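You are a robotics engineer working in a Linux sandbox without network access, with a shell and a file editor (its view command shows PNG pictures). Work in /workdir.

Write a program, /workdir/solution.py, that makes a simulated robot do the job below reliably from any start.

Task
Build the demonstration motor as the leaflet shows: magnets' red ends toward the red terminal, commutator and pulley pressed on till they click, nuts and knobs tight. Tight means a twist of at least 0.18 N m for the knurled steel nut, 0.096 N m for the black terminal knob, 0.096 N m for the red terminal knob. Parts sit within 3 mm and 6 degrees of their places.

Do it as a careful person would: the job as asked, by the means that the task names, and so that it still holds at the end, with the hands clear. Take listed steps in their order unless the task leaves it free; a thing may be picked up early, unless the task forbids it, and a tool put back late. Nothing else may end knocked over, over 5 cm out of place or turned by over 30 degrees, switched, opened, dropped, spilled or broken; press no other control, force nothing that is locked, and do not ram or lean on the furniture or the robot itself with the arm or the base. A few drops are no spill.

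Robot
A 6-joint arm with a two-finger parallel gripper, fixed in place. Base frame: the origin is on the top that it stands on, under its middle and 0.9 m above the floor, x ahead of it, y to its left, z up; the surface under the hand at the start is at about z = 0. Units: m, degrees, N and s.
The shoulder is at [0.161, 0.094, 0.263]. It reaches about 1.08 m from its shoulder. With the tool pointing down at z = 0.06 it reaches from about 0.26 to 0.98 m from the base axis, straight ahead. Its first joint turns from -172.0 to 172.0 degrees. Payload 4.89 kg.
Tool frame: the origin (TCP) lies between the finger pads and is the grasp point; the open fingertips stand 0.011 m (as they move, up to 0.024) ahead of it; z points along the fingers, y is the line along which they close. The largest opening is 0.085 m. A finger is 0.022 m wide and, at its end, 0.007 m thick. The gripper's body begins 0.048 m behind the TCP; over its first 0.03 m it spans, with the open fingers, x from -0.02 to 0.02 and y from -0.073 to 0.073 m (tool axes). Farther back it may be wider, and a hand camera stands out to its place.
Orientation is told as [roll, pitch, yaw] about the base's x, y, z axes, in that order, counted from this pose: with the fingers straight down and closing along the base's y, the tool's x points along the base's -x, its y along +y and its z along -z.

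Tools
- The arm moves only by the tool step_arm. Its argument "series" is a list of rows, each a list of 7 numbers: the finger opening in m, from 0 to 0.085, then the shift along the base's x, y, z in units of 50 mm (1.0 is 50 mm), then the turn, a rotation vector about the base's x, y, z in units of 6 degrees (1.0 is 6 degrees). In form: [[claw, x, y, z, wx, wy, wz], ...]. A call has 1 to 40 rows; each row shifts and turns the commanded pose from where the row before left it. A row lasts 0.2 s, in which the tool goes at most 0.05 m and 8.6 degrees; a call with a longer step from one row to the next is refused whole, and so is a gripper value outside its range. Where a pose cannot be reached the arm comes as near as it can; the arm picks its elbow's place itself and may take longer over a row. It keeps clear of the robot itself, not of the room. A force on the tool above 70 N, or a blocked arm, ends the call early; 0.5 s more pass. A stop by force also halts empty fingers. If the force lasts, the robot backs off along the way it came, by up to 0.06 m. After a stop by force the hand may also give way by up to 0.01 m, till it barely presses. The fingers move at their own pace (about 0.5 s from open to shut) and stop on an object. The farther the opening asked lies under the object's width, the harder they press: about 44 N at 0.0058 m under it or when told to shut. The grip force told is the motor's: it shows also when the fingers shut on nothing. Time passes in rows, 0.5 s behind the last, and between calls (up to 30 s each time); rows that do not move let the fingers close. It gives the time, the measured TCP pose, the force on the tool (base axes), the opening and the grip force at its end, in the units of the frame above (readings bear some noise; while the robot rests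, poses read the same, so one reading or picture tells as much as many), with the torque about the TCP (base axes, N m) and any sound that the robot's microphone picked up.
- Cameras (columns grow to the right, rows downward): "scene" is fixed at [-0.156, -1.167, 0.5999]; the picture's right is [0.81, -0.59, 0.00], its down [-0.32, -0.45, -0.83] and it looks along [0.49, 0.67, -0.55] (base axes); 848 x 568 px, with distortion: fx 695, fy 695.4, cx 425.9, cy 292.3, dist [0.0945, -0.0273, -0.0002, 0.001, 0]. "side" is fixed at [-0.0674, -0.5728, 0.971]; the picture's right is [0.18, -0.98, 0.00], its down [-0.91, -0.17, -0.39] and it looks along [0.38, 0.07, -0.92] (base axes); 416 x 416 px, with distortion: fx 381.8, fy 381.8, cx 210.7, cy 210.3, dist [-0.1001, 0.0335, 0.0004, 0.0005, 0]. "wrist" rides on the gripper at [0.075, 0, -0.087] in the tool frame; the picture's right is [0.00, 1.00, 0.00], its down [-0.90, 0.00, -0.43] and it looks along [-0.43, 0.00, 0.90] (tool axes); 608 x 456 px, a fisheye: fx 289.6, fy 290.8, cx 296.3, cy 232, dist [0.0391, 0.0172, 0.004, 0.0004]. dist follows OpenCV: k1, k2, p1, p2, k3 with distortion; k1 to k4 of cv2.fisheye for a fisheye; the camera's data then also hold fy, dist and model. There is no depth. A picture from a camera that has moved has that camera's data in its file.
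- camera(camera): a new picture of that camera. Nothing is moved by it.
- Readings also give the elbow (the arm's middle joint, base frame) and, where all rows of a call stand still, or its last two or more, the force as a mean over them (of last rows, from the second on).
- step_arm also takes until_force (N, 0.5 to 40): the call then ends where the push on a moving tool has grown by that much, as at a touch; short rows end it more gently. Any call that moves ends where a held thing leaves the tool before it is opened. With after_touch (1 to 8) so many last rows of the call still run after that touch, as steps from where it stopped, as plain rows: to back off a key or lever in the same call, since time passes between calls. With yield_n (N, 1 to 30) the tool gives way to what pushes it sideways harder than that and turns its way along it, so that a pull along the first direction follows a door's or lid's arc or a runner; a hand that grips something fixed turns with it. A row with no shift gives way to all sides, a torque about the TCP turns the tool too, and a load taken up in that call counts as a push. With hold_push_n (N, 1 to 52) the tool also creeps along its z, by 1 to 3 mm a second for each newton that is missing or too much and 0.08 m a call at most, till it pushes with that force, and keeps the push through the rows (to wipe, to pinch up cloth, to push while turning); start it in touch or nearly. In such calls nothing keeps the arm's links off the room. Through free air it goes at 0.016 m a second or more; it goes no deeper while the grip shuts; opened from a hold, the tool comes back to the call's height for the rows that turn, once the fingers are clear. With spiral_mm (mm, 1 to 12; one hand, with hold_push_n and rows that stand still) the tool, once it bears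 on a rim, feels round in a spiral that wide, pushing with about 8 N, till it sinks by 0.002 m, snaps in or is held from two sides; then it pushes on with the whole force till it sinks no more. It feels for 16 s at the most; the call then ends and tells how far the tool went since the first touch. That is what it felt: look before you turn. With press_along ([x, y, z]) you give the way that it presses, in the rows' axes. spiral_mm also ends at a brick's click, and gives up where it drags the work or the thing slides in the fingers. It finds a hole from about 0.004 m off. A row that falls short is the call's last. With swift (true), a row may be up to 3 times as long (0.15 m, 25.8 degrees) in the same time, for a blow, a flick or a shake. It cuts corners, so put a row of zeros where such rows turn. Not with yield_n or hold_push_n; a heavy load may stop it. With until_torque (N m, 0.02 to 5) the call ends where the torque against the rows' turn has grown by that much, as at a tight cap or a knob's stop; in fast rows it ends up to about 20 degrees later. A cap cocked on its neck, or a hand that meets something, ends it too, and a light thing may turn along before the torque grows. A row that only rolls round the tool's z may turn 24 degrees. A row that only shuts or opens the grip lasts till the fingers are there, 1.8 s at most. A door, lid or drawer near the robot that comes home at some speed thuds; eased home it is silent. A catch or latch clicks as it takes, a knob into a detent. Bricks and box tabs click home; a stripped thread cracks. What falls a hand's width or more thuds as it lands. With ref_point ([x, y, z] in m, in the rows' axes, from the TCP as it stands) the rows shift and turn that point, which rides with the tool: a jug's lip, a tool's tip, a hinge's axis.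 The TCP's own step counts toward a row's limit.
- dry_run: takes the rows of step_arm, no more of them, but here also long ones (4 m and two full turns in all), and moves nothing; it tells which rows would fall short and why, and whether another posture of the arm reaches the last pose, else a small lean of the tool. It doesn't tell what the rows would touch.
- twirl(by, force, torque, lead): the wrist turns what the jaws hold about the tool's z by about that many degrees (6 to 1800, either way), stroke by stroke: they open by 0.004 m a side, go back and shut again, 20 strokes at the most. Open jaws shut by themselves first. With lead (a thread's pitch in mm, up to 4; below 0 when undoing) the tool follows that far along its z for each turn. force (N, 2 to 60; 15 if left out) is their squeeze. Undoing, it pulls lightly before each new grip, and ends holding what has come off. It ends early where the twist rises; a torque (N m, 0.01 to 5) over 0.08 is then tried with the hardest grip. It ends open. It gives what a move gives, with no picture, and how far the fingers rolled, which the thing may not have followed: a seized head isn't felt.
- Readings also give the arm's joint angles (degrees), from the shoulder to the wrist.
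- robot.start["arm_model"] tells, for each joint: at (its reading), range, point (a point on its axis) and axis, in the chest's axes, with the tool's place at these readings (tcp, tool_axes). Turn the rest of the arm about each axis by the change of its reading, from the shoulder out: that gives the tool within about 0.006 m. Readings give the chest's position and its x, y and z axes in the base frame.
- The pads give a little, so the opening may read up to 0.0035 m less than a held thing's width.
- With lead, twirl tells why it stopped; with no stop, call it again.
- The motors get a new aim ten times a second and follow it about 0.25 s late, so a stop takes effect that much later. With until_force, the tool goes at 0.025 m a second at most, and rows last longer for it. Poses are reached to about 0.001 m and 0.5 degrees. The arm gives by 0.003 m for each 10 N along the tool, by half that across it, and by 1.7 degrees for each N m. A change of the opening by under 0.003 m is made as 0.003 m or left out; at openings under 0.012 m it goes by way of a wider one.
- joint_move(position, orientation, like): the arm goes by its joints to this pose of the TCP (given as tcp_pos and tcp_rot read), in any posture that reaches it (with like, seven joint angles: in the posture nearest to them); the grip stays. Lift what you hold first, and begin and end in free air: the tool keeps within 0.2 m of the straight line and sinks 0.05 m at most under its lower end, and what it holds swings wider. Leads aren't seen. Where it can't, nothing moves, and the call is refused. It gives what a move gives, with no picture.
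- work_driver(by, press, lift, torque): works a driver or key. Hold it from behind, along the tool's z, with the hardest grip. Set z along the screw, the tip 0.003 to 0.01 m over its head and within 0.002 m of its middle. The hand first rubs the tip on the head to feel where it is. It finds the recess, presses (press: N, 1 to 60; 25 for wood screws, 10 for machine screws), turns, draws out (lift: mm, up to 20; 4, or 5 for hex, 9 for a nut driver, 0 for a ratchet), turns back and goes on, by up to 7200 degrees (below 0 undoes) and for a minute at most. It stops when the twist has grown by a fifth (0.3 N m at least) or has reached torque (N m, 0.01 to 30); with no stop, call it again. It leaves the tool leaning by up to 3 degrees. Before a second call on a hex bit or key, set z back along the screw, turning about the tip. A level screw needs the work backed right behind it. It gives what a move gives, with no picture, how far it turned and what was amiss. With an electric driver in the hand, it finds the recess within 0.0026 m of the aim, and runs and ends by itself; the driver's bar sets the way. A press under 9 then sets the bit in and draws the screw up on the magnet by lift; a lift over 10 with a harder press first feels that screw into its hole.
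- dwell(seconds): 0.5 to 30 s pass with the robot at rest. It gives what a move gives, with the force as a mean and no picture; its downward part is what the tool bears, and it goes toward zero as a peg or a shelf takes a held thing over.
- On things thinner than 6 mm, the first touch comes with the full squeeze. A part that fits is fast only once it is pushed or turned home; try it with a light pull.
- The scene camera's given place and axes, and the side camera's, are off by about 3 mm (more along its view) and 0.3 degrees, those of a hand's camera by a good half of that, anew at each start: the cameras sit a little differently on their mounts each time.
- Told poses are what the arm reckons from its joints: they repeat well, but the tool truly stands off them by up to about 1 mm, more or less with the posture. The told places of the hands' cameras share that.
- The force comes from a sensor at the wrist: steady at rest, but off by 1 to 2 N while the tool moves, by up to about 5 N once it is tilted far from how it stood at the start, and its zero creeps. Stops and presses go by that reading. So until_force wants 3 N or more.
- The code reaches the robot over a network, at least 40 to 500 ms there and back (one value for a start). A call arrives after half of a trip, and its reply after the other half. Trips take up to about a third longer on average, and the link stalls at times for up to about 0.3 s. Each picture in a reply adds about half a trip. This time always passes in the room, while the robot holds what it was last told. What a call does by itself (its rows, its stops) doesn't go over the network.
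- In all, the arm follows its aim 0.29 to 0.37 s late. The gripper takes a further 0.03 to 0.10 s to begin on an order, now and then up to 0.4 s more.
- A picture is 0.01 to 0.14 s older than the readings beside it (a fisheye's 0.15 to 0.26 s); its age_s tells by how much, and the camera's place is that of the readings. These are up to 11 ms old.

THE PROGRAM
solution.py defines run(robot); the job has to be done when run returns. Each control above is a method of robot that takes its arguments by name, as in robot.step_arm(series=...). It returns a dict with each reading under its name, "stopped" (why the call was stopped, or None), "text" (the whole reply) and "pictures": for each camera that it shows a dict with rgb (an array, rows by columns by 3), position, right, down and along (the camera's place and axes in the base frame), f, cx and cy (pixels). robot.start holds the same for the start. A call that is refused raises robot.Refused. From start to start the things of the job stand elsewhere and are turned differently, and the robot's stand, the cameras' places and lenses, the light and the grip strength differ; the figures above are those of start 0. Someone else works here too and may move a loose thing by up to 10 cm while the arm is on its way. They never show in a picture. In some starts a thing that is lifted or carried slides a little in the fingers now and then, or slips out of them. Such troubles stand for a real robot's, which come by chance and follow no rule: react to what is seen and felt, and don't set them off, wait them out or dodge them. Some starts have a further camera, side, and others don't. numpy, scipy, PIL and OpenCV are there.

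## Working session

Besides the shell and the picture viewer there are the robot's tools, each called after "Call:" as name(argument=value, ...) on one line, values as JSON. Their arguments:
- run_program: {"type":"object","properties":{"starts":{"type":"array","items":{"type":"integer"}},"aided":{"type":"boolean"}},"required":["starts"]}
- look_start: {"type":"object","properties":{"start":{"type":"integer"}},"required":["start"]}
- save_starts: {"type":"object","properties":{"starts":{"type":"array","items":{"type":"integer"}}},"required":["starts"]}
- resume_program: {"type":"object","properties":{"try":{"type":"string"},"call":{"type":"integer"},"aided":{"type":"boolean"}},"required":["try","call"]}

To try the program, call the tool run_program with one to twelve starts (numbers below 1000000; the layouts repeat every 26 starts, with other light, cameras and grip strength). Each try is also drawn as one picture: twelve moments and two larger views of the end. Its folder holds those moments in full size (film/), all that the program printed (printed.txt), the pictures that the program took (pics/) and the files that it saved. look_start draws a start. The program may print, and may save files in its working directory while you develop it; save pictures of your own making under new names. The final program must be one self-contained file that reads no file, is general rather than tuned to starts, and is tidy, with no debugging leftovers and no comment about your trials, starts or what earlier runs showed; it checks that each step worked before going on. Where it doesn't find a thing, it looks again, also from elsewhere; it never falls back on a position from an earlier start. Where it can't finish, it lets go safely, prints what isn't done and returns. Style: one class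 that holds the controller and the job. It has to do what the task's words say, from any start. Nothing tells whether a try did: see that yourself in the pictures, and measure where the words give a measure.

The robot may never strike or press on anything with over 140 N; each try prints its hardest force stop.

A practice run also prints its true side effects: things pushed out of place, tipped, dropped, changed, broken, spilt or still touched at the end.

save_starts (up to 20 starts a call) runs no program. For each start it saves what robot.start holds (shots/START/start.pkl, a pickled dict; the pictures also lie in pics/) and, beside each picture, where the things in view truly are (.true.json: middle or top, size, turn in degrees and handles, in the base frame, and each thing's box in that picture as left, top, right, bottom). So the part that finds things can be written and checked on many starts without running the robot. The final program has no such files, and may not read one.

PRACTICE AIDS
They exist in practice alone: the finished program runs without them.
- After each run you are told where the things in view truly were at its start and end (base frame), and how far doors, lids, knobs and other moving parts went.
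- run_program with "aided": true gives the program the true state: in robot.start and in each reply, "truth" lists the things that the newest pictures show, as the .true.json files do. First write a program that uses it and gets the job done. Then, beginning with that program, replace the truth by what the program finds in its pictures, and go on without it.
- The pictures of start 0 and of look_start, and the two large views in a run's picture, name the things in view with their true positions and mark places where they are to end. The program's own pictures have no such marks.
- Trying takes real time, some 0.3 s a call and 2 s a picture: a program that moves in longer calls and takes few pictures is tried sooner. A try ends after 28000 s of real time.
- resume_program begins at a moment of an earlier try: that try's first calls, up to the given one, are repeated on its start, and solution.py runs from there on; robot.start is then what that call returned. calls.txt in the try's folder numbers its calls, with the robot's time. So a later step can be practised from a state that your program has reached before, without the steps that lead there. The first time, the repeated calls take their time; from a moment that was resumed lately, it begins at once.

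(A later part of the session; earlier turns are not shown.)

```bash
cd /workdir/dev; sed -n 420,840p p5_job.py
```

```text
    def staging_plan(self, parts):
        """A way to bring one of these parts to the clear bench, as nearly upright as may be, or None."""
        for most, part in product((16, 40), sorted(parts, key=lambda part: part.kind.tilt(part.pose))):
            plan = self.plan(part, self.resting_places(part), 70, 70, most)
            if plan:
                return plan
        return None

    def ways_out(self, part):
        """Level shifts of a part that nothing stops, those that end in the most open places first."""
        others = [thing for thing in self.bench.things(but=part) if norm(thing.middle - part.middle) < thing.shape.radius + 0.12]
        terrain, points = Terrain(others, part.middle), apply(part.pose, part.shape.probes) + UP * 2 * MM

        def stops(shift):
            return any(thing.depth_of(points + shift).max() > max(thing.depth_of(points).max(), 0) + MM for thing in others)

        def crowding(shift):
            end = part.middle + shift
            leeway = Posture(frame(end, (0, 0, polar(frame(end))[0])) @ HAND_DOWN).leeway
            walls = sum((terrain.under(end, margin) - end[2]).clip(0, 0.05) for margin in (0.012, 0.018, 0.025, 0.035, 0.05))
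            return walls + 2 * max(0.05 - leeway, 0) + 0.3 * norm(shift)

        ways = [list(takewhile(lambda shift: not stops(shift), np.outer(np.arange(0.004, 0.05, 0.004), flat(yaw=way)[:3, 0])))
                for way in range(0, 360, 15)]
        return sorted((min(way[1:], key=crowding) for way in ways if len(way) > 1), key=crowding)

    def nudge_plan(self, part):
        """The opening, and the first and last pose, of a hand that pushes a part into the open with a fingertip; or None."""
        dice, count = np.random.default_rng(round(self.reading["time"])), 4000
        others, itself = Terrain(self.bench.things(but=part), part.middle), Terrain([part], part.middle, 0.14)
        overview, points = self.overview(but=part), apply(part.pose, part.shape.probes)
        for shift, (opening, sides) in product(self.ways_out(part), ((0, (-7, 7)), (0.07, (35, 42)), (0.07, (-35, -42)))):
            way, tools = unit(shift), np.tile(np.eye(4), (count, 1, 1))
            turns = Rotation.from_euler("zxz", dice.uniform(0, (360, 75, 360), (count, 3)), degrees=True)
            tools[:, :3, :3] = turns.as_matrix() @ HAND_DOWN[:3, :3]
            corners = np.array([(x * MM, y * MM, tip_reach(opening)) for x in (-11, 11) for y in sides]) @ tools[:, :3, :3].transpose(0, 2, 1)
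            lowness = np.exp((corners[..., 2].min(1, keepdims=True) - corners[..., 2]) / (2 * MM))
            tip = (corners * lowness[..., None]).sum(1) / lowness.sum(1, keepdims=True)
            bite, behind = dice.uniform(3 * MM, 10 * MM, count), dice.uniform(-4 * MM, 12 * MM, count)
            tools[:, :3, 3] = part.middle + np.outer(((points - part.middle) @ way).min() - behind, way) - tip
            tools[:, 2, 3] = points[:, 2].max() - bite - corners[..., 2].min(1)
            fingers, travel = hand_probes(round(opening / MM))[0], shift + way * 6 * MM
            cost = lean_of(tools) / 25 + (0.01 - bite) / (3 * MM) + behind / (4 * MM) + self.mistrust(tools)
            for share in (0, 0.33, 0.67, 1):
                tools_there = shifted(tools, share * travel)
                able = (Posture(tools_there).leeway > 0.004) & overview.clears(Posture(tools_there))
                for terrain, stage in product([others, itself][:2 if share == 0 else 1], [tools_there, tools_there @ self.BACK_OFF][:1 + (share in (0, 1))]):
                    able[able] = terrain.room(stage[able], [opening], 1) > 0
                tools, cost = tools[able], cost[able]
            hits = itself.headroom(shifted(tools, way * 0.012), fingers, 0) < -2 * MM
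            if hits.any():
                tool = tools[hits][cost[hits].argmin()]
                return opening, tool, shifted(tool, travel)
        return None

    # ------------------------------------------------------------ handling

    def nudge(self, part, opening, first, last):
        self.say(f"pushing the {part.kind.name} into the open")
        self.travel(shifted(first @ self.BACK_OFF, UP * 0.03), opening)
        self.failed.append(first)
        if not self.feel(first @ self.BACK_OFF, first):
            self.feel(last)
            part.pose = shifted(part.pose, (self.tool - first)[:3, 3] * [0.8, 0.8, 0])
        self.feel(self.tool @ self.BACK_OFF, force=15)

    def pick(self, plan):
        part = plan.part
        self.travel(shifted(part.pose @ plan.grasp @ self.BACK_OFF, UP * 0.03), plan.width + plan.gap)
        self.lost += [thing.middle for thing in self.bench.review([self.look()])]
        if self.lost:
            raise Setback("something isn't where it was")
        tool = part.pose @ plan.grasp
        if self.feel(tool @ self.BACK_OFF, tool, force=6) and norm((self.tool - tool)[:3, 3]) > 2 * MM:
            self.abandon(part, tool, "the hand met something")
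        self.set_fingers(0)
        if abs(self.reading["width"] - plan.width) > 2.5 * MM:
            self.set_fingers(plan.width + plan.gap)
            self.abandon(part, tool, "the fingers didn't close on it as they should")
        self.bench.loose.remove(part)
        self.held, self.hold, self.width, self.clicked = part, plan.hold, plan.width, False
        resting = part.kind.tilt(part.pose) < 5 and np.array_equal(plan.hold, plan.grasp)
        if not resting:
            self.move(shifted(self.tool, UP * 0.012), pace=0.005)
        view = self.look()
        sighting = Sighting(part, view, self.bench.things(), held=True)
        if resting:
            part.pose = fit_edges([sighting], part.pose, (2, 2, 0, 0, 0, 0 if part.kind.round else 2), (5, 4, 3, 2, 1.5))
        else:
            part.pose = fit_edges([sighting], part.pose, (2, 1, 1, 2, 3, 2), (6, 4, 3, 2, 1.5), view.tool[:3, :3])
        self.hold, self.outline = inverse(part.pose) @ view.tool, Outline(sighting, part.pose)

    def abandon(self, part, tool, why):
        self.failed.append(tool)
        self.bench.distrust(part)
        self.feel(self.tool @ self.BACK_OFF, force=15)
        raise Setback(f"taking the {part.kind.name}: {why}")

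    def carrying(self, goal, lift):
        """The tool's pose that has the held part so far over a pose in the base's frame."""
        return shifted(self.bench.base.pose @ goal, UP * lift) @ self.hold

    def lift_over(self, goal):
        return (self.held.middle - apply(self.bench.base.pose @ goal, self.held.shape.middle))[2]

    def take_aim(self, step, goal):
        """Looks at the base and the held part. Returns how far the fingers can open once it is in its place."""
        view = self.look()
        self.free_force = self.force
        self.follow(view)
        if not self.locate_base([view]) and not self.find_moved_base([view]):
            raise Setback("the base isn't where it was")
        nearly = shifted(self.bench.base.pose @ goal, UP * 2.5 * MM)
        costs, gaps = self.rate(self.held, [nearly], self.hold[None], np.array([self.width]), self.DROP_GAPS, 70)
        if np.isinf(costs[0, 0]):
            raise Setback(f"as the {step.kind.name} is held, the hand has no room at its place")
        return gaps[0, 0]

    def find_moved_base(self, views):
        found = self.bench.find_base(views, self.bench.base.pose)
        if found:
            self.bench.move_base(found.pose)
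        return bool(found)

    def insert(self, step, goal):
        """Takes the held part to its place. Returns how far the fingers can open there."""
        entry = turned(goal, step.pose[:3, 1] * step.swing, step.pose[:3, 3])
        hover = step.rim + self.HOVER * (2 if step.on_shaft else 1)
        self.travel(self.carrying(entry, hover), land=False)
        if self.lift_over(entry) > hover + 0.015:
            self.take_aim(step, goal)
            self.move(self.carrying(entry, self.lift_over(entry)))
        for _ in range(4):
            self.feel(self.carrying(entry, hover), force=8)
            gap = self.take_aim(step, goal)
            if self.thread(step, goal) if step.on_shaft else self.approach(step, entry):
                if self.lower(step, entry):
                    if step.swing:
                        self.stand_up(goal)
                    return gap
            self.say(f"the {step.name} didn't go in")
            self.move(shifted(self.tool, UP * (hover - self.lift_over(entry))), pace=0.01)
        raise Setback(f"the {step.name} won't go in as it is held")

    def approach(self, step, goal):
        self.move(self.carrying(goal, step.rim + 6 * MM), pace=0.01)
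        return True

    def thread(self, step, goal):
        """Slips the held part over the shaft's top, wherever that leans, and brings the shaft upright with it."""
        views = []
        for side in (1, -1):
            self.move(shifted(self.carrying(goal, step.rim + 2 * self.HOVER), side * 0.04 * unit(self.tool[:3, 1] * [1, 1, 0])))
            views.append(self.look())
        self.follow(views[-1])
        self.locate_base(views)
        aside = (self.locate_rotor(views) - self.bench.base.pose[:3, 3]) * [1, 1, 0]
        self.move(shifted(self.carrying(goal, step.rim + 0.01), aside), shifted(self.carrying(goal, step.rim + 0.005), aside), pace=0.01)
        self.feel(shifted(self.carrying(goal, step.rim - 6 * MM), aside), force=4)
        if self.lift_over(goal) > step.rim - 3 * MM:
            if not any(part.kind is BRIDGE for part in self.bench.built):
                return False
            self.spiral()
        else:
            self.move(self.carrying(goal, self.lift_over(goal)), pace=0.003)
        return True

    def lower(self, step, goal):
        """Lets the held part down till it bears, feeling for the way in where it is caught. Returns whether it is in."""
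        for spirals_left in (2, 1, 0):
            self.feel(shifted(self.tool, -UP * (self.lift_over(goal) + 8 * MM)))
            self.follow(self.look())
            if self.lift_over(goal) < step.slack + 2 * MM * step.pressed:
                return True
            if step.kind.angle_between(self.held.pose, self.bench.base.pose @ goal) > 8:
                break
            if spirals_left:
                self.spiral()
        return False

    def spiral(self):
        self.send(self.still(3), hold_push_n=10, spiral_mm=4, press_along=[0, 0, -1])
        self.ease_off()

    def stand_up(self, goal):
        """Rights a part that went in tipped."""
        self.ease_off()
        self.move(self.carrying(goal, 1.5 * MM), pace=0.002)
        self.feel(self.carrying(goal, -5 * MM))

    def press_on(self, step):
        """Pushes a part down the shaft till it clicks, with a fingertip on each side of the shaft."""
        self.set_fingers(0.012)
        tips = apply(self.tool, UP * tip_reach(0.012))
        top = apply(step.part.pose, UP * step.kind.shape.high[2])
        self.free_force = self.force
        self.feel(shifted(self.tool, top + UP * 6 * MM - tips), shifted(self.tool, top - UP * 4 * MM - tips))
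        for push in (28, 36, 44):
            if not self.clicked:
                self.send(self.still(8), hold_push_n=push, press_along=[0, 0, -1])
        self.ease_off()
        self.move(shifted(self.tool, UP * 0.03))
        if not self.clicked:
            self.take_back(step)
            raise Setback(f"the {step.name} didn't click")
        self.stands(step.part)

    def ease_off(self):
        push = (self.force - self.free_force)[2]
        if push > 2:
            self.move(shifted(self.tool, UP * self.GIVE * (push - 1)))

    def release(self, gap):
        self.ease_off()
        self.held = None
        self.set_fingers(self.width + gap)
        self.move(self.tool @ self.BACK_OFF)

    def set_down(self):
        """Puts the held part, if any, on the clear bench, as nearly upright as the hold allows."""
        part = self.held
        if not part:
            return
        spins = np.array([flat(yaw=spin) for spin in range(0, 360, 10 if part.kind.round else 360)])
        for goals in self.resting_places(part):
            costs, gaps = self.rate(part, goals, spins @ self.hold, np.full(len(spins), self.width), self.PICK_GAPS, 70)
            which, spin = np.unravel_index(costs.argmin(), costs.shape)
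            if costs[which, spin] < 14:
                goal, gap = goals[which] @ spins[spin], gaps[which, spin]
                self.travel(shifted(goal, UP * self.CLEARANCE) @ self.hold)
                break
        else:
            goal, gap = part.kind.grounded(part.pose), self.PICK_GAPS[0]
        self.free_force = self.force
        self.follow(self.look())
        self.feel(shifted(goal, UP * 0.01) @ self.hold, shifted(goal, -UP * 8 * MM) @ self.hold, force=4)
        part.doubtful = True
        self.bench.loose.append(part)
        self.release(gap)

    def free_stroke(self, step):
        """Where the hand can grip a part on its thread, and how far it can turn from there without meeting anything."""
        width, point, _ = step.kind.pinches[0]
        place = self.bench.base.pose @ step.pose
        tools = np.array([place @ flat(0, 0, point[2] - 4 * MM + tip_reach(width), -yaw) @ HAND_DOWN for yaw in range(0, 360, 5)])
        tools = tools[np.argsort(Posture(tools).roll)]
        terrain = Terrain(self.bench.things(but=step.part), place[:3, 3])
        room = terrain.room(shifted(tools, -UP * step.thread), (width, width + 0.011)) * (Posture(tools).leeway > 0.002)
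        for needed, least in ((3, 90), (2, 45), (1, 20)):
            runs = np.split(np.arange(len(tools)), np.flatnonzero(room < needed))
            run = max(runs, key=len)[1:]
            if 5 * (len(run) - 1) >= least:
                return tools[run[0]], 5 * (len(run) - 1)
        raise Setback(f"the hand has no room to turn the {step.name}")

    def screw_down(self, step):
        """Runs a nut or knob down with quick strokes, then lets the wrist feel its way to well over the twist that is
        needed. Less is asked where the pads keep slipping. A last nip takes up what the first stop left."""
        width, pitch = step.kind.pinches[0][0], step.thread / self.TURNS
        top, stroke = self.free_stroke(step)

        def start():
            return shifted(top, -UP * pitch * min(step.spun / 360, self.TURNS))

        def twirl(angle, share):
            self.move(start())
            self.reading = self.robot.twirl(by=angle, force=15, torque=float(share * step.twist), lead=pitch / MM)
            step.spun, stopped = step.spun + angle, self.reading["stopped"] or ""
            self.roll_back(top, width)
            return stopped

        self.travel(start() @ self.BACK_OFF, width + 0.01)
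        self.feel(start(), force=6)
        self.move(start())
        while (free := min(stroke, 360 * (self.TURNS - 0.6) - step.spun)) > 20:
            self.opening = width - 3 * MM
            stiff = self.send(self.still(1) + self.roll_rows(-free, pitch), until_torque=0.8 * step.twist)
            step.spun = 360 * (self.TURNS - 0.6) if stiff else step.spun + free
            self.roll_back(top, width)
        for _ in range(1 + 720 // min(stroke, 160)):
            why = twirl(min(stroke, 160), np.interp(step.spun / 360 - self.TURNS, (0.7, 2), self.FIRMLY))
            if "torque asked for" in why:
                twirl(min(stroke, 60), self.NIP)
            if "torque asked for" in why or "nothing" in why:
                break
        self.move(self.tool @ self.BACK_OFF)
        self.check_seat(step)
        if "torque asked for" not in why:
            raise Setback(f"the {step.name} isn't tight yet")

    def roll_back(self, start, width):
        self.opening = width + 0.01
        self.send(self.still(1) + self.roll_rows(Posture(self.tool).roll - Posture(start).roll))

    def roll_rows(self, angle, pitch=0):
        """Rows that roll the tool about its own axis, against the clock as seen from behind it, along a thread."""
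        count, back = int(abs(angle) / 23.5) + 1, -self.tool[:3, 2]
        return [[self.opening, *(back * pitch * angle / 360 / count / 0.05).tolist(), *(back * angle / count / 6).tolist()]] * count

    def check_seat(self, step):
        view = self.look()
        self.locate_base([view])
        seat = shifted(self.bench.base.pose @ step.pose, -UP * step.thread)
        sightings = [Sighting(step.part, view, self.bench.things(but=step.part))]
        fits = [fit_edges(sightings, shifted(seat, UP * lift), (0.3, 0.3, 1, 0, 0, 0), (3, 2, 1.5)) for lift in (0, 3 * MM, 6 * MM)]
        step.part.pose = max(fits, key=lambda pose: support(sightings, pose))
        if not self.stands(step.part):
            self.take_back(step)
            raise Setback(f"the {step.name} isn't on its thread")
        if (step.part.pose - seat)[2, 3] > 2.5 * MM:
            raise Setback(f"the {step.name} isn't down on its seat")

    # ------------------------------------------------------------ moving

    @property
    def tool(self):
        pose = frame(self.reading["tcp_pos"] + self.bias)
        pose[:3, :3] = Rotation.from_euler("xyz", self.reading["tcp_rot"], degrees=True).as_matrix()
        return pose @ HAND_DOWN

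    @property
    def force(self):
        return np.array(self.reading.get("mean force", self.reading["force"]))

    def rows(self, poses, pace, start=None):
        """Rows that lead the tool through these poses; a pose given twice makes it pause."""
        rows, last = [], self.tool if start is None else start
        for pose in poses:
            shift, turn = (pose - last)[:3, 3], turn_between(last, pose)
            count = int(max(norm(shift) / pace, norm(turn) / 8.5)) + 1
            rows += [[self.opening, *(shift / count / 0.05).tolist(), *(turn / count / 6).tolist()]] * count
            last = pose
        return rows

    def still(self, count):
        return [[self.opening, 0, 0, 0, 0, 0, 0]] * count

    def send(self, rows, **options):
        """Runs rows and returns whether something stopped them."""
        for first in range(0, len(rows), 40):
            self.reading = self.robot.step_arm(series=rows[first:first + 40], **options)
            self.clicked |= any(sound in str(self.reading.get("heard")) for sound in ("snap", "click"))
            if self.held:
                self.held.pose = self.tool @ inverse(self.hold)
                if "left the tool" in (self.reading["stopped"] or "") or self.reading["width"] < 2.5 * MM:
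                    part, self.held = self.held, None
                    self.lost.append(part.middle)
                    raise Setback(f"the {part.kind.name} slipped out of the fingers")
            if self.reading["stopped"]:
                return True
        return False

    def move(self, *poses, pace=0.02):
        if self.send(self.rows(poses, pace) + self.still(1)):
            raise Setback("the hand was stopped on its way")

    def feel(self, *poses, force=5):
        """Moves gently till something is touched, and returns whether it was."""
        return self.send(self.rows(poses, 0.005), until_force=force)

    def set_fingers(self, opening):
        self.opening = float(np.clip(opening, 0, FULLY_OPEN))
        self.send(self.still(2))

    def overview(self, but=None, unseen=True):
        """The whole bench as a coarse terrain; with unseen, nowhere lower than a part that hasn't been found."""
        terrain = Terrain(self.bench.things(but), Posture.SHOULDER, 1.2, 4 * MM)
        missing = [kind for kind in PARTS if self.bench.missing(kind) > bool(self.held and self.held.kind is kind)]
        if unseen and but is None:
            terrain.heights = terrain.heights.clip(max((kind.shape.high[2] + 0.01 for kind in missing), default=0))
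        return terrain

    def probes(self, opening):
        """Points on the hand and on what it holds, in the tool frame."""
        if self.held:
            return np.vstack([*hand_probes(round(self.width / MM)), apply(inverse(self.hold), self.held.shape.probes)])
        return np.vstack([*hand_probes(round(self.reading["width"] / MM)), *hand_probes(round(opening / MM))])

    def route(self, goal, opening):
        """Poses that lead to a place over the goal, above everything on the bench and within the arm's reach."""
        start, terrain, probes = self.tool, self.overview(), self.probes(opening)
        spared = min(0, Posture(start).leeway - 0.004)
        for (pace, margin), detour in product(((0.04, 0.02), (0.015, 0.005)), detours(start, goal, 150)):
            poses = arc(start, goal, detour, pace)
            lack = (self.CLEARANCE - terrain.headroom(poses, probes, margin)).clip(0)
            along = np.r_[0, np.cumsum(norm(np.diff(poses[:, :3, 3], axis=0)))]
            poses[:, 2, 3] += (lack - np.abs(along[:, None] - along)).max(1)
            posture = Posture(poses)
            if posture.leeway.min() < spared or np.abs(np.diff(posture.roll)).max() > 90 or not terrain.clears(posture).all():
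                continue
            if posture.leeway.min() > 0.015 or self.reaches([*poses[::1 + len(poses) // 36], poses[-1], goal]):
                return poses
        self.failed.append(goal)
        raise Setback("the arm has no way there")

    def reaches(self, poses):
        rows = [[self.opening, *((b - a)[:3, 3] / 0.05).tolist(), *(turn_between(a, b) / 6).tolist()]
                for a, b in zip([self.tool, *poses], poses)]
        return not self.robot.dry_run(series=rows).get("would fall short")

    def travel(self, goal, opening=0, land=True):
        """Rises, swings over the bench and comes down on the goal. An empty hand takes the opening on its way."""
        poses = self.route(goal, opening)
        goal = goal if land else poses[-1]
        rows = self.rows([poses[0], poses[0]], 0.02)
        self.opening = 0.0 if self.held else float(opening)
        rows += self.rows([*poses[1:], poses[-1]], 0.049, poses[0]) + self.rows([goal, goal], 0.02, poses[-1])
        if self.send(rows):
            self.failed.append(goal)
            self.lost.append(self.tool[:3, 3])
            raise Setback("the hand was stopped on its way")
        if norm((self.tool - goal)[:3, 3]) > 5 * MM:
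            self.failed.append(goal)
            raise Setback("the arm fell short")


def run(robot):
    MotorBuilder(robot).build()
```

```bash
cd /workdir/dev; cat hdr.py p1_geom.py p2_models.py
```

```text
from collections import namedtuple
from functools import cached_property, lru_cache
from itertools import product, takewhile

import cv2
import numpy as np
from scipy.spatial import ConvexHull
from scipy.spatial.transform import Rotation

MM = 0.001
UP = np.array([0.0, 0.0, 1.0])


# ---------------------------------------------------------------- poses

def frame(place=(0, 0, 0), turn=(0, 0, 0)):
    """4 x 4 pose from a place and a rotation vector in degrees."""
    pose = np.eye(4)
    pose[:3, :3] = cv2.Rodrigues(np.radians(np.asarray(turn, float)))[0]
    pose[:3, 3] = place
    return pose


def flat(x=0.0, y=0.0, z=0.0, yaw=0.0):
    return frame((x, y, z), (0, 0, yaw))


def inverse(pose):
    return np.linalg.inv(pose)


def apply(pose, points):
    return np.asarray(points, float) @ pose[:3, :3].T + pose[:3, 3]


def shifted(pose, by):
    moved = pose.copy()
    moved[..., :3, 3] += by
    return moved


def turned(pose, turn, about):
    """The pose turned by a rotation vector (degrees) about a point."""
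    return frame(about, turn) @ frame(-np.asarray(about, float)) @ pose


def tipped(axis):
    """The least turn that brings z onto this axis."""
    return frame(turn=unit(np.cross(UP, axis) + [1e-9, 0, 0]) * np.degrees(np.arccos(np.clip(axis[2], -1, 1))))


def turn_between(a, b):
    return Rotation.from_matrix(b[:3, :3] @ a[:3, :3].T).as_rotvec(degrees=True)


def yaw_of(pose):
    return np.degrees(np.arctan2(pose[1, 0], pose[0, 0]))


def tilt_of(pose):
    return np.degrees(np.arccos(np.clip(pose[2, 2], -1, 1)))


def wrapped(angle):
    return (angle + 180) % 360 - 180


def dot(a, b):
    return np.einsum("...i,...i", a, b)


def norm(v):
    return np.sqrt(dot(v, v))


def unit(v):
    return v / (norm(v)[..., None] + 1e-15)


def sphere(count):
    """Directions spread evenly over the sphere."""
    k = np.arange(count) + 0.5
    z = 1 - 2 * k / count
    a = k * np.pi * (3 - np.sqrt(5))
    return np.c_[np.sqrt(1 - z * z) * np.cos(a), np.sqrt(1 - z * z) * np.sin(a), z]


# ---------------------------------------------------------------- shapes (drawn in mm)

Prism = namedtuple("Prism", "outline low high paint cap pose")


def prism(outline, low, high, paint, cap=None, at=(0, 0, 0), turn=(0, 0, 0)):
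    return Prism(np.asarray(outline, float) * MM, low * MM, high * MM, paint, paint if cap is None else cap,
                 frame(np.asarray(at) * MM, turn))


def rod(diameter, low, high, paint, sides=24, **where):
    a = np.arange(sides) * 2 * np.pi / sides
    return prism(np.c_[np.cos(a), np.sin(a)] * diameter / 2, low, high, paint, **where)


def block(length, width, low, high, paint, **where):
    corners = np.array([[1, 1], [-1, 1], [-1, -1], [1, -1]]) * [length / 2, width / 2]
    return prism(corners, low, high, paint, **where)


def spot(diameter, height, paint, facing=1, **where):
    """A round mark on a face that looks up (or down)."""
    low, high = sorted((height - 0.5 * facing, height + 0.1 * facing))
    return rod(diameter, low, high, paint, sides=16, **where)


def fence(length, width, wall, low, high, paint, at=(0, 0, 0), yaw=0.0):
    """Four walls round a pocket of this inner size."""
    place = flat(*at, yaw)
    walls = []
    for side in (1, -1):
        walls.append(block(wall, width + 2 * wall, low, high, paint, turn=(0, 0, yaw),
                           at=apply(place, (side * (length + wall) / 2, 0, 0))))
        walls.append(block(length + wall, wall, low, high - 0.05, paint, turn=(0, 0, yaw),
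                           at=apply(place, (0, side * (width + wall) / 2, 0))))
    return walls


class Solid:
    """Convex pieces, each given by its bounding planes."""

    def __init__(self, hulls):
        self.hulls = hulls
        self.planes = np.vstack(hulls)
        self.first_plane = np.cumsum([0] + [len(hull) for hull in hulls[:-1]])

    def piece_distances(self, points):
        return np.maximum.reduceat(points @ self.planes[:, :3].T + self.planes[:, 3], self.first_plane, axis=1)

    def distance(self, points):
        """Lower bound of each point's distance from the body; negative inside."""
        return self.piece_distances(points).min(1)

    def hides(self, points, eye, owner=None):
        """Which of the points the body hides from the eye; a point's own piece doesn't count."""
        if not len(points):
            return np.zeros(0, bool)
        height = points @ self.planes[:, :3].T + self.planes[:, 3] + 0.3 * MM
        climb = (eye - points) @ self.planes[:, :3].T
        crossing = -height / np.where(np.abs(climb) < 1e-9, 1e-9, climb)
        falling = climb <= -1e-9
        enter = np.maximum.reduceat(np.where(falling, crossing, 0.0), self.first_plane, axis=1)
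        leave = np.minimum.reduceat(np.where(falling, 1.0, crossing), self.first_plane, axis=1)
        through = np.maximum(enter, 0) < np.minimum(leave, 1)
        if owner is not None:
            through[np.arange(len(points)), owner] = False
        return through.any(1)


class Shape(Solid):
    """A rigid body made of prisms, with samples of its edges and of its painted faces."""

    def __init__(self, prisms, step=1.5):
        super().__init__([self.bounding_planes(p) for p in prisms])
        self.prisms = prisms
        self.corners = [apply(p.pose, [(*xy, z) for xy in p.outline for z in (p.low, p.high)]) for p in prisms]
        self.centres = np.array([corners.mean(0) for corners in self.corners])
        self.radii = np.array([norm(corners - corners.mean(0)).max() for corners in self.corners])
        self.edges = self.outer([self.edge_samples(p, step * MM) for p in prisms])
        self.faces = self.outer([self.face_samples(p, step * MM) for p in prisms])
        self.few_edges, self.few_faces = self.some(self.edges, 150), self.some(self.faces, 200)
        self.points = np.vstack(self.corners)
        self.probes = np.vstack([self.points, self.few_faces["point"]])
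        self.low, self.high = self.points.min(0), self.points.max(0)
        self.middle = (self.low + self.high) / 2
        self.radius = norm(self.points - self.middle).max()

    @staticmethod
    def bounding_planes(p):
        hull = ConvexHull(p.outline).equations
        normals = np.vstack([np.c_[hull[:, :2], np.zeros(len(hull))], UP, -UP]) @ p.pose[:3, :3].T
        return np.c_[normals, np.r_[hull[:, 2], -p.high, p.low] - normals @ p.pose[:3, 3]]

    @staticmethod
    def spread(length, step):
        count = max(1, int(round(length / step)))
        return (np.arange(count) + 0.5) / count

    @classmethod
    def edge_samples(cls, p, step):
        corners = np.c_[p.outline, np.zeros(len(p.outline))]
        sides = np.roll(corners, -1, 0) - corners
        outward = unit(np.cross(sides, UP))
        rows = []
        for i, (corner, side) in enumerate(zip(corners, sides)):
            for start, run, left, right in ((corner + p.high * UP, side, outward[i], UP),
                                            (corner + p.low * UP, side, outward[i], -UP),
                                            (corner + p.low * UP, (p.high - p.low) * UP, outward[i - 1], outward[i])):
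                t = cls.spread(norm(run), step)
                rows += [np.r_[start + k * run, run / len(t), left, right] for k in t]
        rows = np.array(rows)
        turn = p.pose[:3, :3].T
        return dict(point=apply(p.pose, rows[:, :3]), run=rows[:, 3:6] @ turn,
                    left=rows[:, 6:9] @ turn, right=rows[:, 9:] @ turn)

    @classmethod
    def face_samples(cls, p, step):
        corners = np.c_[p.outline, np.zeros(len(p.outline))]
        points, areas, paints = [], [], []
        heights = p.low + (p.high - p.low) * cls.spread(p.high - p.low, step)
        for corner, side in zip(corners, np.roll(corners, -1, 0) - corners):
            t = cls.spread(norm(side), step)
            points += [corner + k * side + z * UP for k in t for z in heights]
            count = len(t) * len(heights)
            areas += [np.cross(side, UP) * (p.high - p.low) / count] * count
            paints += [p.paint] * count
        low, size = p.outline.min(0), np.ptp(p.outline, axis=0)
        contour = (p.outline / MM).astype(np.float32)
        grid = [low + size * (a, b) for a in cls.spread(size[0], step) for b in cls.spread(size[1], step)]
        grid = [g for g in grid if cv2.pointPolygonTest(contour, tuple(g / MM), False) > 0]
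        for z, facing in ((p.high, 1), (p.low, -1)):
            points += [np.r_[g, z] for g in grid]
            areas += [facing * UP * cv2.contourArea(contour) * MM * MM / len(grid)] * len(grid)
            paints += [p.cap] * len(grid)
        return dict(point=apply(p.pose, points), area=np.array(areas) @ p.pose[:3, :3].T, paint=np.array(paints))

    def outer(self, samples):
        """Joins the prisms' samples and drops those that lie inside another prism."""
        owner = np.concatenate([np.full(len(s["point"]), i) for i, s in enumerate(samples)])
        joined = {key: np.concatenate([s[key] for s in samples]) for key in samples[0]}
        depth = self.piece_distances(joined["point"])
        depth[np.arange(len(owner)), owner] = 1
        keep = depth.min(1) > -0.02 * MM
        return {key: value[keep] for key, value in dict(joined, owner=owner).items()}

    @staticmethod
    def some(samples, count):
        picked = np.random.default_rng(0).permutation(len(samples["point"]))[:count]
        return {key: value[picked] for key, value in samples.items()}

    def drawn_edges(self, eye):
        """Indices of the edge samples that show as an outline or a crease from the eye."""
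        e = self.edges
        sight = eye - e["point"]
        left, right = dot(sight, e["left"]) > 0, dot(sight, e["right"]) > 0
        sharp = dot(e["left"], e["right"]) < 0.85
        drawn = np.flatnonzero((left != right) | (sharp & left & right))
        return drawn[~self.hides(e["point"][drawn], eye, e["owner"][drawn])]

    def shown_faces(self, eye):
        """Indices of the face samples that show from the eye."""
        f = self.faces
        facing = np.flatnonzero(dot(eye - f["point"], f["area"]) > 0)
        return facing[~self.hides(f["point"][facing], eye, f["owner"][facing])]


# ---------------------------------------------------------------- the kit and the bench (mm)

TABLE, WOOD, PAPER, GREEN, BRASS, YELLOW, COPPER, RED, BLUE, IRON, STEEL, WHITE, CREAM, DARK, ANY = range(15)

PLATE = 20.0
BRUSH_ANGLE = 50.0
BRUSH_PLACES = [side * 58 * np.array([np.cos(np.radians(BRUSH_ANGLE)), np.sin(np.radians(BRUSH_ANGLE))])
                for side in (1, -1)]


def base_prisms():
    """The base: x runs toward the red terminal, y away from the terminals."""
    prisms = [block(229, 135, 5, PLATE, GREEN), rod(26.2, PLATE - 1, PLATE + 6.2, GREEN), spot(20.8, PLATE + 6.2, GREEN)]
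    for side, brush_place in zip((1, -1), BRUSH_PLACES):
        prisms += fence(17.6, 39.4, 2.2, PLATE - 1, PLATE + 6.2, GREEN, at=(side * 29, 0, 0))
        prisms += fence(56.6, 25.5, 2.2, PLATE - 1, PLATE + 22.2, GREEN, at=(side * 74, 0, 0))
        prisms += fence(19.4, 19.4, 2.2, PLATE - 1, PLATE + 10.2, GREEN, at=(*brush_place, 0), yaw=BRUSH_ANGLE)
        prisms += [block(57.7, 26.7, PLATE - 1, PLATE + 18, GREEN, at=(side * 74, 0, 0)),
                   rod(5.6, PLATE - 1, PLATE + 101.5, STEEL, sides=12, at=(0, side * 52, 0)),
                   rod(13.4, PLATE - 1, PLATE + 7.8, BRASS, at=(side * 96, -48, 0)),
                   rod(4, PLATE, PLATE + 19.7, BRASS, sides=12, at=(side * 96, -48, 0)),
                   block(14, 14, PLATE - 1, PLATE + 0.1, RED if side > 0 else DARK, at=(side * 76, -54, 0))]
    return prisms


def shoe_prisms():
    hollow = [(-8 + 4 * (1 - (y / 13) ** 2), y) for y in np.linspace(13, -13, 7)]
    return [prism([(8, -18), (8, 18), (-8, 18)] + hollow + [(-8, -18)], 0, 46, IRON)]


ALONG_X, ALONG_Y, ALONG_Z = np.eye(3)
HALF_TURNS = {"x": (180, 0, 0), "y": (0, 180, 0), "z": (0, 0, 180)}


class Kind:
    """A sort of thing. Its frame has the origin in the middle of its underside and z up as it is meant to stand.

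    paints: those that give it away in a picture.
    same: the half turns that leave it looking the same; "round" for any turn about z.
    pinches: (width, point between the fingers, line along which they close; None for any line round z).
    """

    def __init__(self, name, prisms, paints, same=(), pinches=(), count=1, step=1.5):
        self.name, self.paints, self.count = name, paints, count
        self.shape = Shape(prisms, step)
        self.pinches = [(width * MM, np.array(point) * MM, line) for width, point, line in pinches]
        self.round = "round" in same
        half_turns = {axis: turned(np.eye(4), turn, self.shape.middle) for axis, turn in HALF_TURNS.items()}
        self.flips = [np.eye(4)] + [half_turns[axis] for axis in same if axis in half_turns]
        self.lookalikes = [np.eye(4)]
        for flip in half_turns.values():
            if all(self.angle_between(flip, other) > 90 for other in self.lookalikes):
                self.lookalikes.append(flip)
        faces = self.shape.faces
        painted = np.isin(faces["paint"], paints)
        self.heart = np.average(faces["point"][painted], 0, norm(faces["area"][painted]))
        self.girth = np.median(faces["point"][painted].std(0))

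    @cached_property
    def weight(self):
        """Its centre of mass."""
        volumes = [cv2.contourArea((p.outline / MM).astype(np.float32)) * (p.high - p.low) for p in self.shape.prisms]
        return np.average(self.shape.centres, 0, volumes)

    def grounded(self, pose):
        return shifted(pose, -UP * apply(pose, self.shape.points)[:, 2].min())

    def leanings(self, rest, angle):
        """The poses, tipped by this angle from a rest, from which it sinks back into that rest."""
        paths = [[self.grounded(frame(turn=axis * angle * share) @ rest) for share in (1.25, 1, 0.6, 0.3, 0)]
                 for axis in (ALONG_X, -ALONG_X, ALONG_Y, -ALONG_Y)]
        return [path[1] for path in paths if (np.diff([apply(pose, self.weight)[2] for pose in path]) < 0).all()]

    @cached_property
    def rests(self):
        """The poses in which it can lie on a level top, each with its middle over the origin; upright first."""
        weight, faces = self.weight, ConvexHull(self.shape.points).equations
        feet = weight - (faces[:, :3] @ weight + faces[:, 3])[:, None] * faces[:, :3]
        stable = faces[(feet @ faces[:, :3].T + faces[:, 3]).max(1) < 0.005 * MM]
        ups = [UP]
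        for up in -stable[np.argsort(stable[:, 2]), :3]:
            up = np.array([norm(up[:2]), 0, up[2]]) if self.round else up
            alike = [flip[:3, :3] @ up for flip in self.flips]
            if all(abs(a[2] - b[2]) > 0.1 if self.round else a @ b < 0.97 for a in alike for b in ups):
                ups.append(up)
        return [self.grounded(inverse(tipped(up)) @ frame(-self.shape.middle)) for up in ups]

    def tilt(self, pose):
        return min(tilt_of(pose @ flip) for flip in self.flips)

    def angle_between(self, a, b):
        """The least turn, in degrees, that makes the thing at one pose look as at the other."""
        turns = [a[:3, :3].T @ b[:3, :3] @ flip[:3, :3] for flip in self.flips]
        return np.degrees(np.arccos(np.clip(max(t[2, 2] if self.round else (t.trace() - 1) / 2 for t in turns), -1, 1)))


def knob_kind(name, paint):
    return Kind(name, [rod(20, 0, 17, paint), spot(6, 0, DARK, facing=-1)], [paint], ["round"],
                [(20, (0, 0, 11), None), (17, (0, 0, 8.5), ALONG_Z)])


BASE = Kind("base", base_prisms(), [GREEN], step=3)
LEAFLET = Kind("leaflet", [block(424, 3, 0, 297, PAPER, at=(0, 1.5, 0), turn=(-29, 0, 0))], [PAPER], count=2, step=8)
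PLAIN_TRAY = Kind("tray", [block(131, 279, 0, 9, WOOD), rod(16, 8, 25, WOOD, at=(36, 106, 0)),
                           spot(8, 25, DARK, at=(36, 106, 0))], [WOOD], step=4)
PEGS = np.array([(x, 115.5, 0) for x in (-33, 33)])
FITTED_TRAY = Kind("tray with holders",
                   [block(131, 279, 0, 9, WOOD), rod(20, 8, 17, WOOD, at=(-37.6, -55, 0)), spot(13, 17, DARK, at=(-37.6, -55, 0))]
                   + [wall for y in (7.5, 62.5) for wall in fence(19, 19, 2, 8, 19, WOOD, at=(-37.8, y, 0))]
                   + [block(32, 8, 8, 18, WOOD, at=(38, y, 0)) for y in (-28, 28)]
                   + [rod(5, 8, 29, WOOD, sides=12, at=peg) for peg in PEGS], [WOOD], step=4)
RACK = Kind("rack", [block(96, 248, 0, 18, WOOD)]
            + [block(36 if x * y > 1000 else 18, 36, 17, 42, ANY, at=(x, y, 0)) for x in (-25, 25) for y in (-93, -31, 31, 93)],
            [WOOD], step=4)
PEDESTAL = Kind("pedestal", [block(290, 365, 0, 104, DARK, at=(25, -38, 0))], [DARK], step=30)

CUP = Kind("bearing cup", [rod(17.7, 0, 20, BRASS), spot(8, 20, BRASS)], [BRASS], ["round"],
           [(17.7, (0, 0, 14), None), (20, (0, 0, 10), ALONG_Z)])
SHOE = Kind("pole shoe", shoe_prisms(), [IRON], ["x"],
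            [(36, (0, 0, z), ALONG_Y) for z in (34, 23, 12)] + [(16, (0, 0, z), ALONG_X) for z in (34, 12)]
            + [(46, (0, 0, 23), ALONG_Z)], count=2)
MAGNET = Kind("bar magnet", [block(27.5, 21.8, 0, 16, paint, at=(x, 0, 0)) for x, paint in ((13.75, RED), (-13.75, BLUE))],
              [RED, BLUE], ["x"],
              [(22, (x, 0, 11), ALONG_Y) for x in (0, -12, 12)] + [(55, (0, 0, 8), ALONG_X), (16, (0, 0, 8), ALONG_Z)], count=2)
ROTOR = Kind("rotor", [rod(6, 0, 118, STEEL, sides=12), rod(40.4, 24.5, 40, COPPER), rod(32.2, 20.5, 44.5, COPPER),
                       rod(12, 40, 47.5, WHITE)], [COPPER], ["round"],
             [(6, (0, 0, z), None) for z in (104, 80, 60)] + [(40.4, (0, 0, 32), None)])
COMMUTATOR = Kind("commutator", [rod(22, 0, 16, COPPER), spot(18.6, 16, WHITE), spot(8.6, 16.1, DARK), spot(8, 0, DARK, facing=-1)],
                  [COPPER, WHITE], ["round"], [(21.6, (0, 0, 10), None), (16, (0, 0, 8), ALONG_Z)])
BRUSH = Kind("brush holder", [block(15, 15.6, 0, 67, DARK), block(38.8, 5.8, 56.5, 62, BRASS, at=(-19.4, 0, 0)),
                              block(7.6, 4.6, 57, 62, IRON, at=(-41.7, 0, 0)), rod(7, 66, 69, BRASS, sides=12)], [DARK], [],
             [(15.8, (0, 0, z), ALONG_Y) for z in (56, 36)] + [(15.8, (0, 0, 30), ALONG_X)], count=2)
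PILLAR = Kind("pillar", [rod(16.1, 0, 78, CREAM), spot(7.5, 78, DARK), spot(7.5, 0, DARK, facing=-1)], [CREAM], ["round", "x"],
              [(15.7, (0, 0, z), None) for z in (66, 39, 12)], count=2)
BRIDGE = Kind("bridge", [block(24, 128, 0, 8, ANY, cap=STEEL)]
              + [spot(size, z, DARK, facing=1 if z else -1, at=(0, y, 0))
                 for size, y in ((12.5, 0), (7, 52), (7, -52)) for z in (8, 0)], [STEEL], ["x", "y", "z"],
              [(24, (0, y, 5), ALONG_X) for y in (0, -20, 20)] + [(8, (0, 20, 4), ALONG_Z)])
BUSH = Kind("flanged bush", [rod(19.8, 7, 18, BRASS), rod(12, 0, 7.5, BRASS), spot(7.6, 18, BRASS), spot(6.5, 0, BRASS, facing=-1)],
            [BRASS], ["round"], [(19.7, (0, 0, 14), None), (18, (0, 0, 9), ALONG_Z)])
NUT = Kind("knurled nut", [rod(26, 4, 13.5, ANY, cap=STEEL), rod(14, 0, 4.5, ANY, cap=STEEL), spot(7.2, 13.5, DARK),
                           spot(7.2, 0, DARK, facing=-1)],
           [STEEL, IRON], ["round"], [(25.3, (0, 0, 9), None), (13.5, (0, 0, 6.7), ALONG_Z)], count=2)
PULLEY = Kind("pulley", [rod(35.2, 16.6, 20, YELLOW), rod(35.2, 10.2, 13.6, YELLOW), rod(33, 11, 19, DARK), rod(17.5, 0, 11, DARK)],
              [YELLOW], ["round"], [(35.5, (0, 0, 15), None), (20, (0, 0, 10), ALONG_Z)])
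RED_KNOB = knob_kind("red knob", RED)
BLACK_KNOB = knob_kind("black knob", DARK)
PARTS = [BRIDGE, MAGNET, ROTOR, BRUSH, PILLAR, SHOE, PULLEY, NUT, COMMUTATOR, RED_KNOB, BLACK_KNOB, BUSH, CUP]


class Thing:
    """A thing of some kind, or a bare shape, at a pose in the robot's frame."""

    def __init__(self, what, pose):
        self.kind, self.shape = (what, what.shape) if isinstance(what, Kind) else (None, what)
        self.pose, self.doubtful, self.score = pose, False, 1.0

    @property
    def middle(self):
        return apply(self.pose, self.shape.middle)

    def depth_of(self, points):
        """How far inside the thing each point lies; negative outside."""
        return -self.shape.distance(apply(inverse(self.pose), points))


# ---------------------------------------------------------------- the hand

HAND_DOWN = np.diag([-1.0, 1.0, -1.0, 1.0])
CAMERA = frame((0.0751, 0, -0.0868), (0, -25.48, 0)) @ flat(yaw=90)
FULLY_OPEN = 0.085


def tip_reach(opening):
    """How far the fingertips stand ahead of the TCP at this opening."""
    return np.sqrt(0.0571 ** 2 - (opening / 2 - 0.0049) ** 2) - 0.0325


@lru_cache(maxsize=None)
def hand_shape(opening_mm, whole=True):
    """The fingers in the tool frame; if whole, with the camera and the last link of the arm."""
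    inner, tip = opening_mm / 2, tip_reach(opening_mm * MM) / MM
    wide, back = 60 + 0.12 * opening_mm, -66 - 0.15 * opening_mm
    finger = [([(inner, tip), (inner, tip - 38), (inner + 7, tip - 38), (inner + 7, tip)], 11),
              ([(inner + 6, tip - 4), (inner + 6, tip - 44), (inner + 13.5, tip - 44), (inner + 13.5, tip - 4)], 9),
              ([(inner + 2, tip - 36), (inner + 2, tip - 50), (inner + 32, tip - 50), (inner + 32, tip - 42),
                (inner + 13.5, tip - 35)], 14),
              ([(inner + 2, tip - 40), (5, -80), (20, -86), (inner + 14, tip - 40)], 20),
              ([(inner + 20, tip - 45), (25, -90), (wide, back - 18), (wide + 2, back), (inner + 33, tip - 45)], 14)]
    prisms = [prism((np.array(outline) * [side, 1])[::side], -half, half, DARK, turn=[120 / 3 ** 0.5] * 3)
              for outline, half in finger for side in (1, -1)]
    prisms.append(block(40, 50, -80, -50, DARK))
    if whole:
        prisms += [rod(77, -160, -80, DARK), rod(88, -295, -159, DARK), block(21, 34, -118, -82, DARK, at=(-45.5, 0, 0)),
                   block(36, 32, -114, -78, DARK, at=(79, 0, 0)), block(30, 20, -128, -98, DARK, at=(50, 0, 0))]
    return Shape(prisms, step=5)
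```

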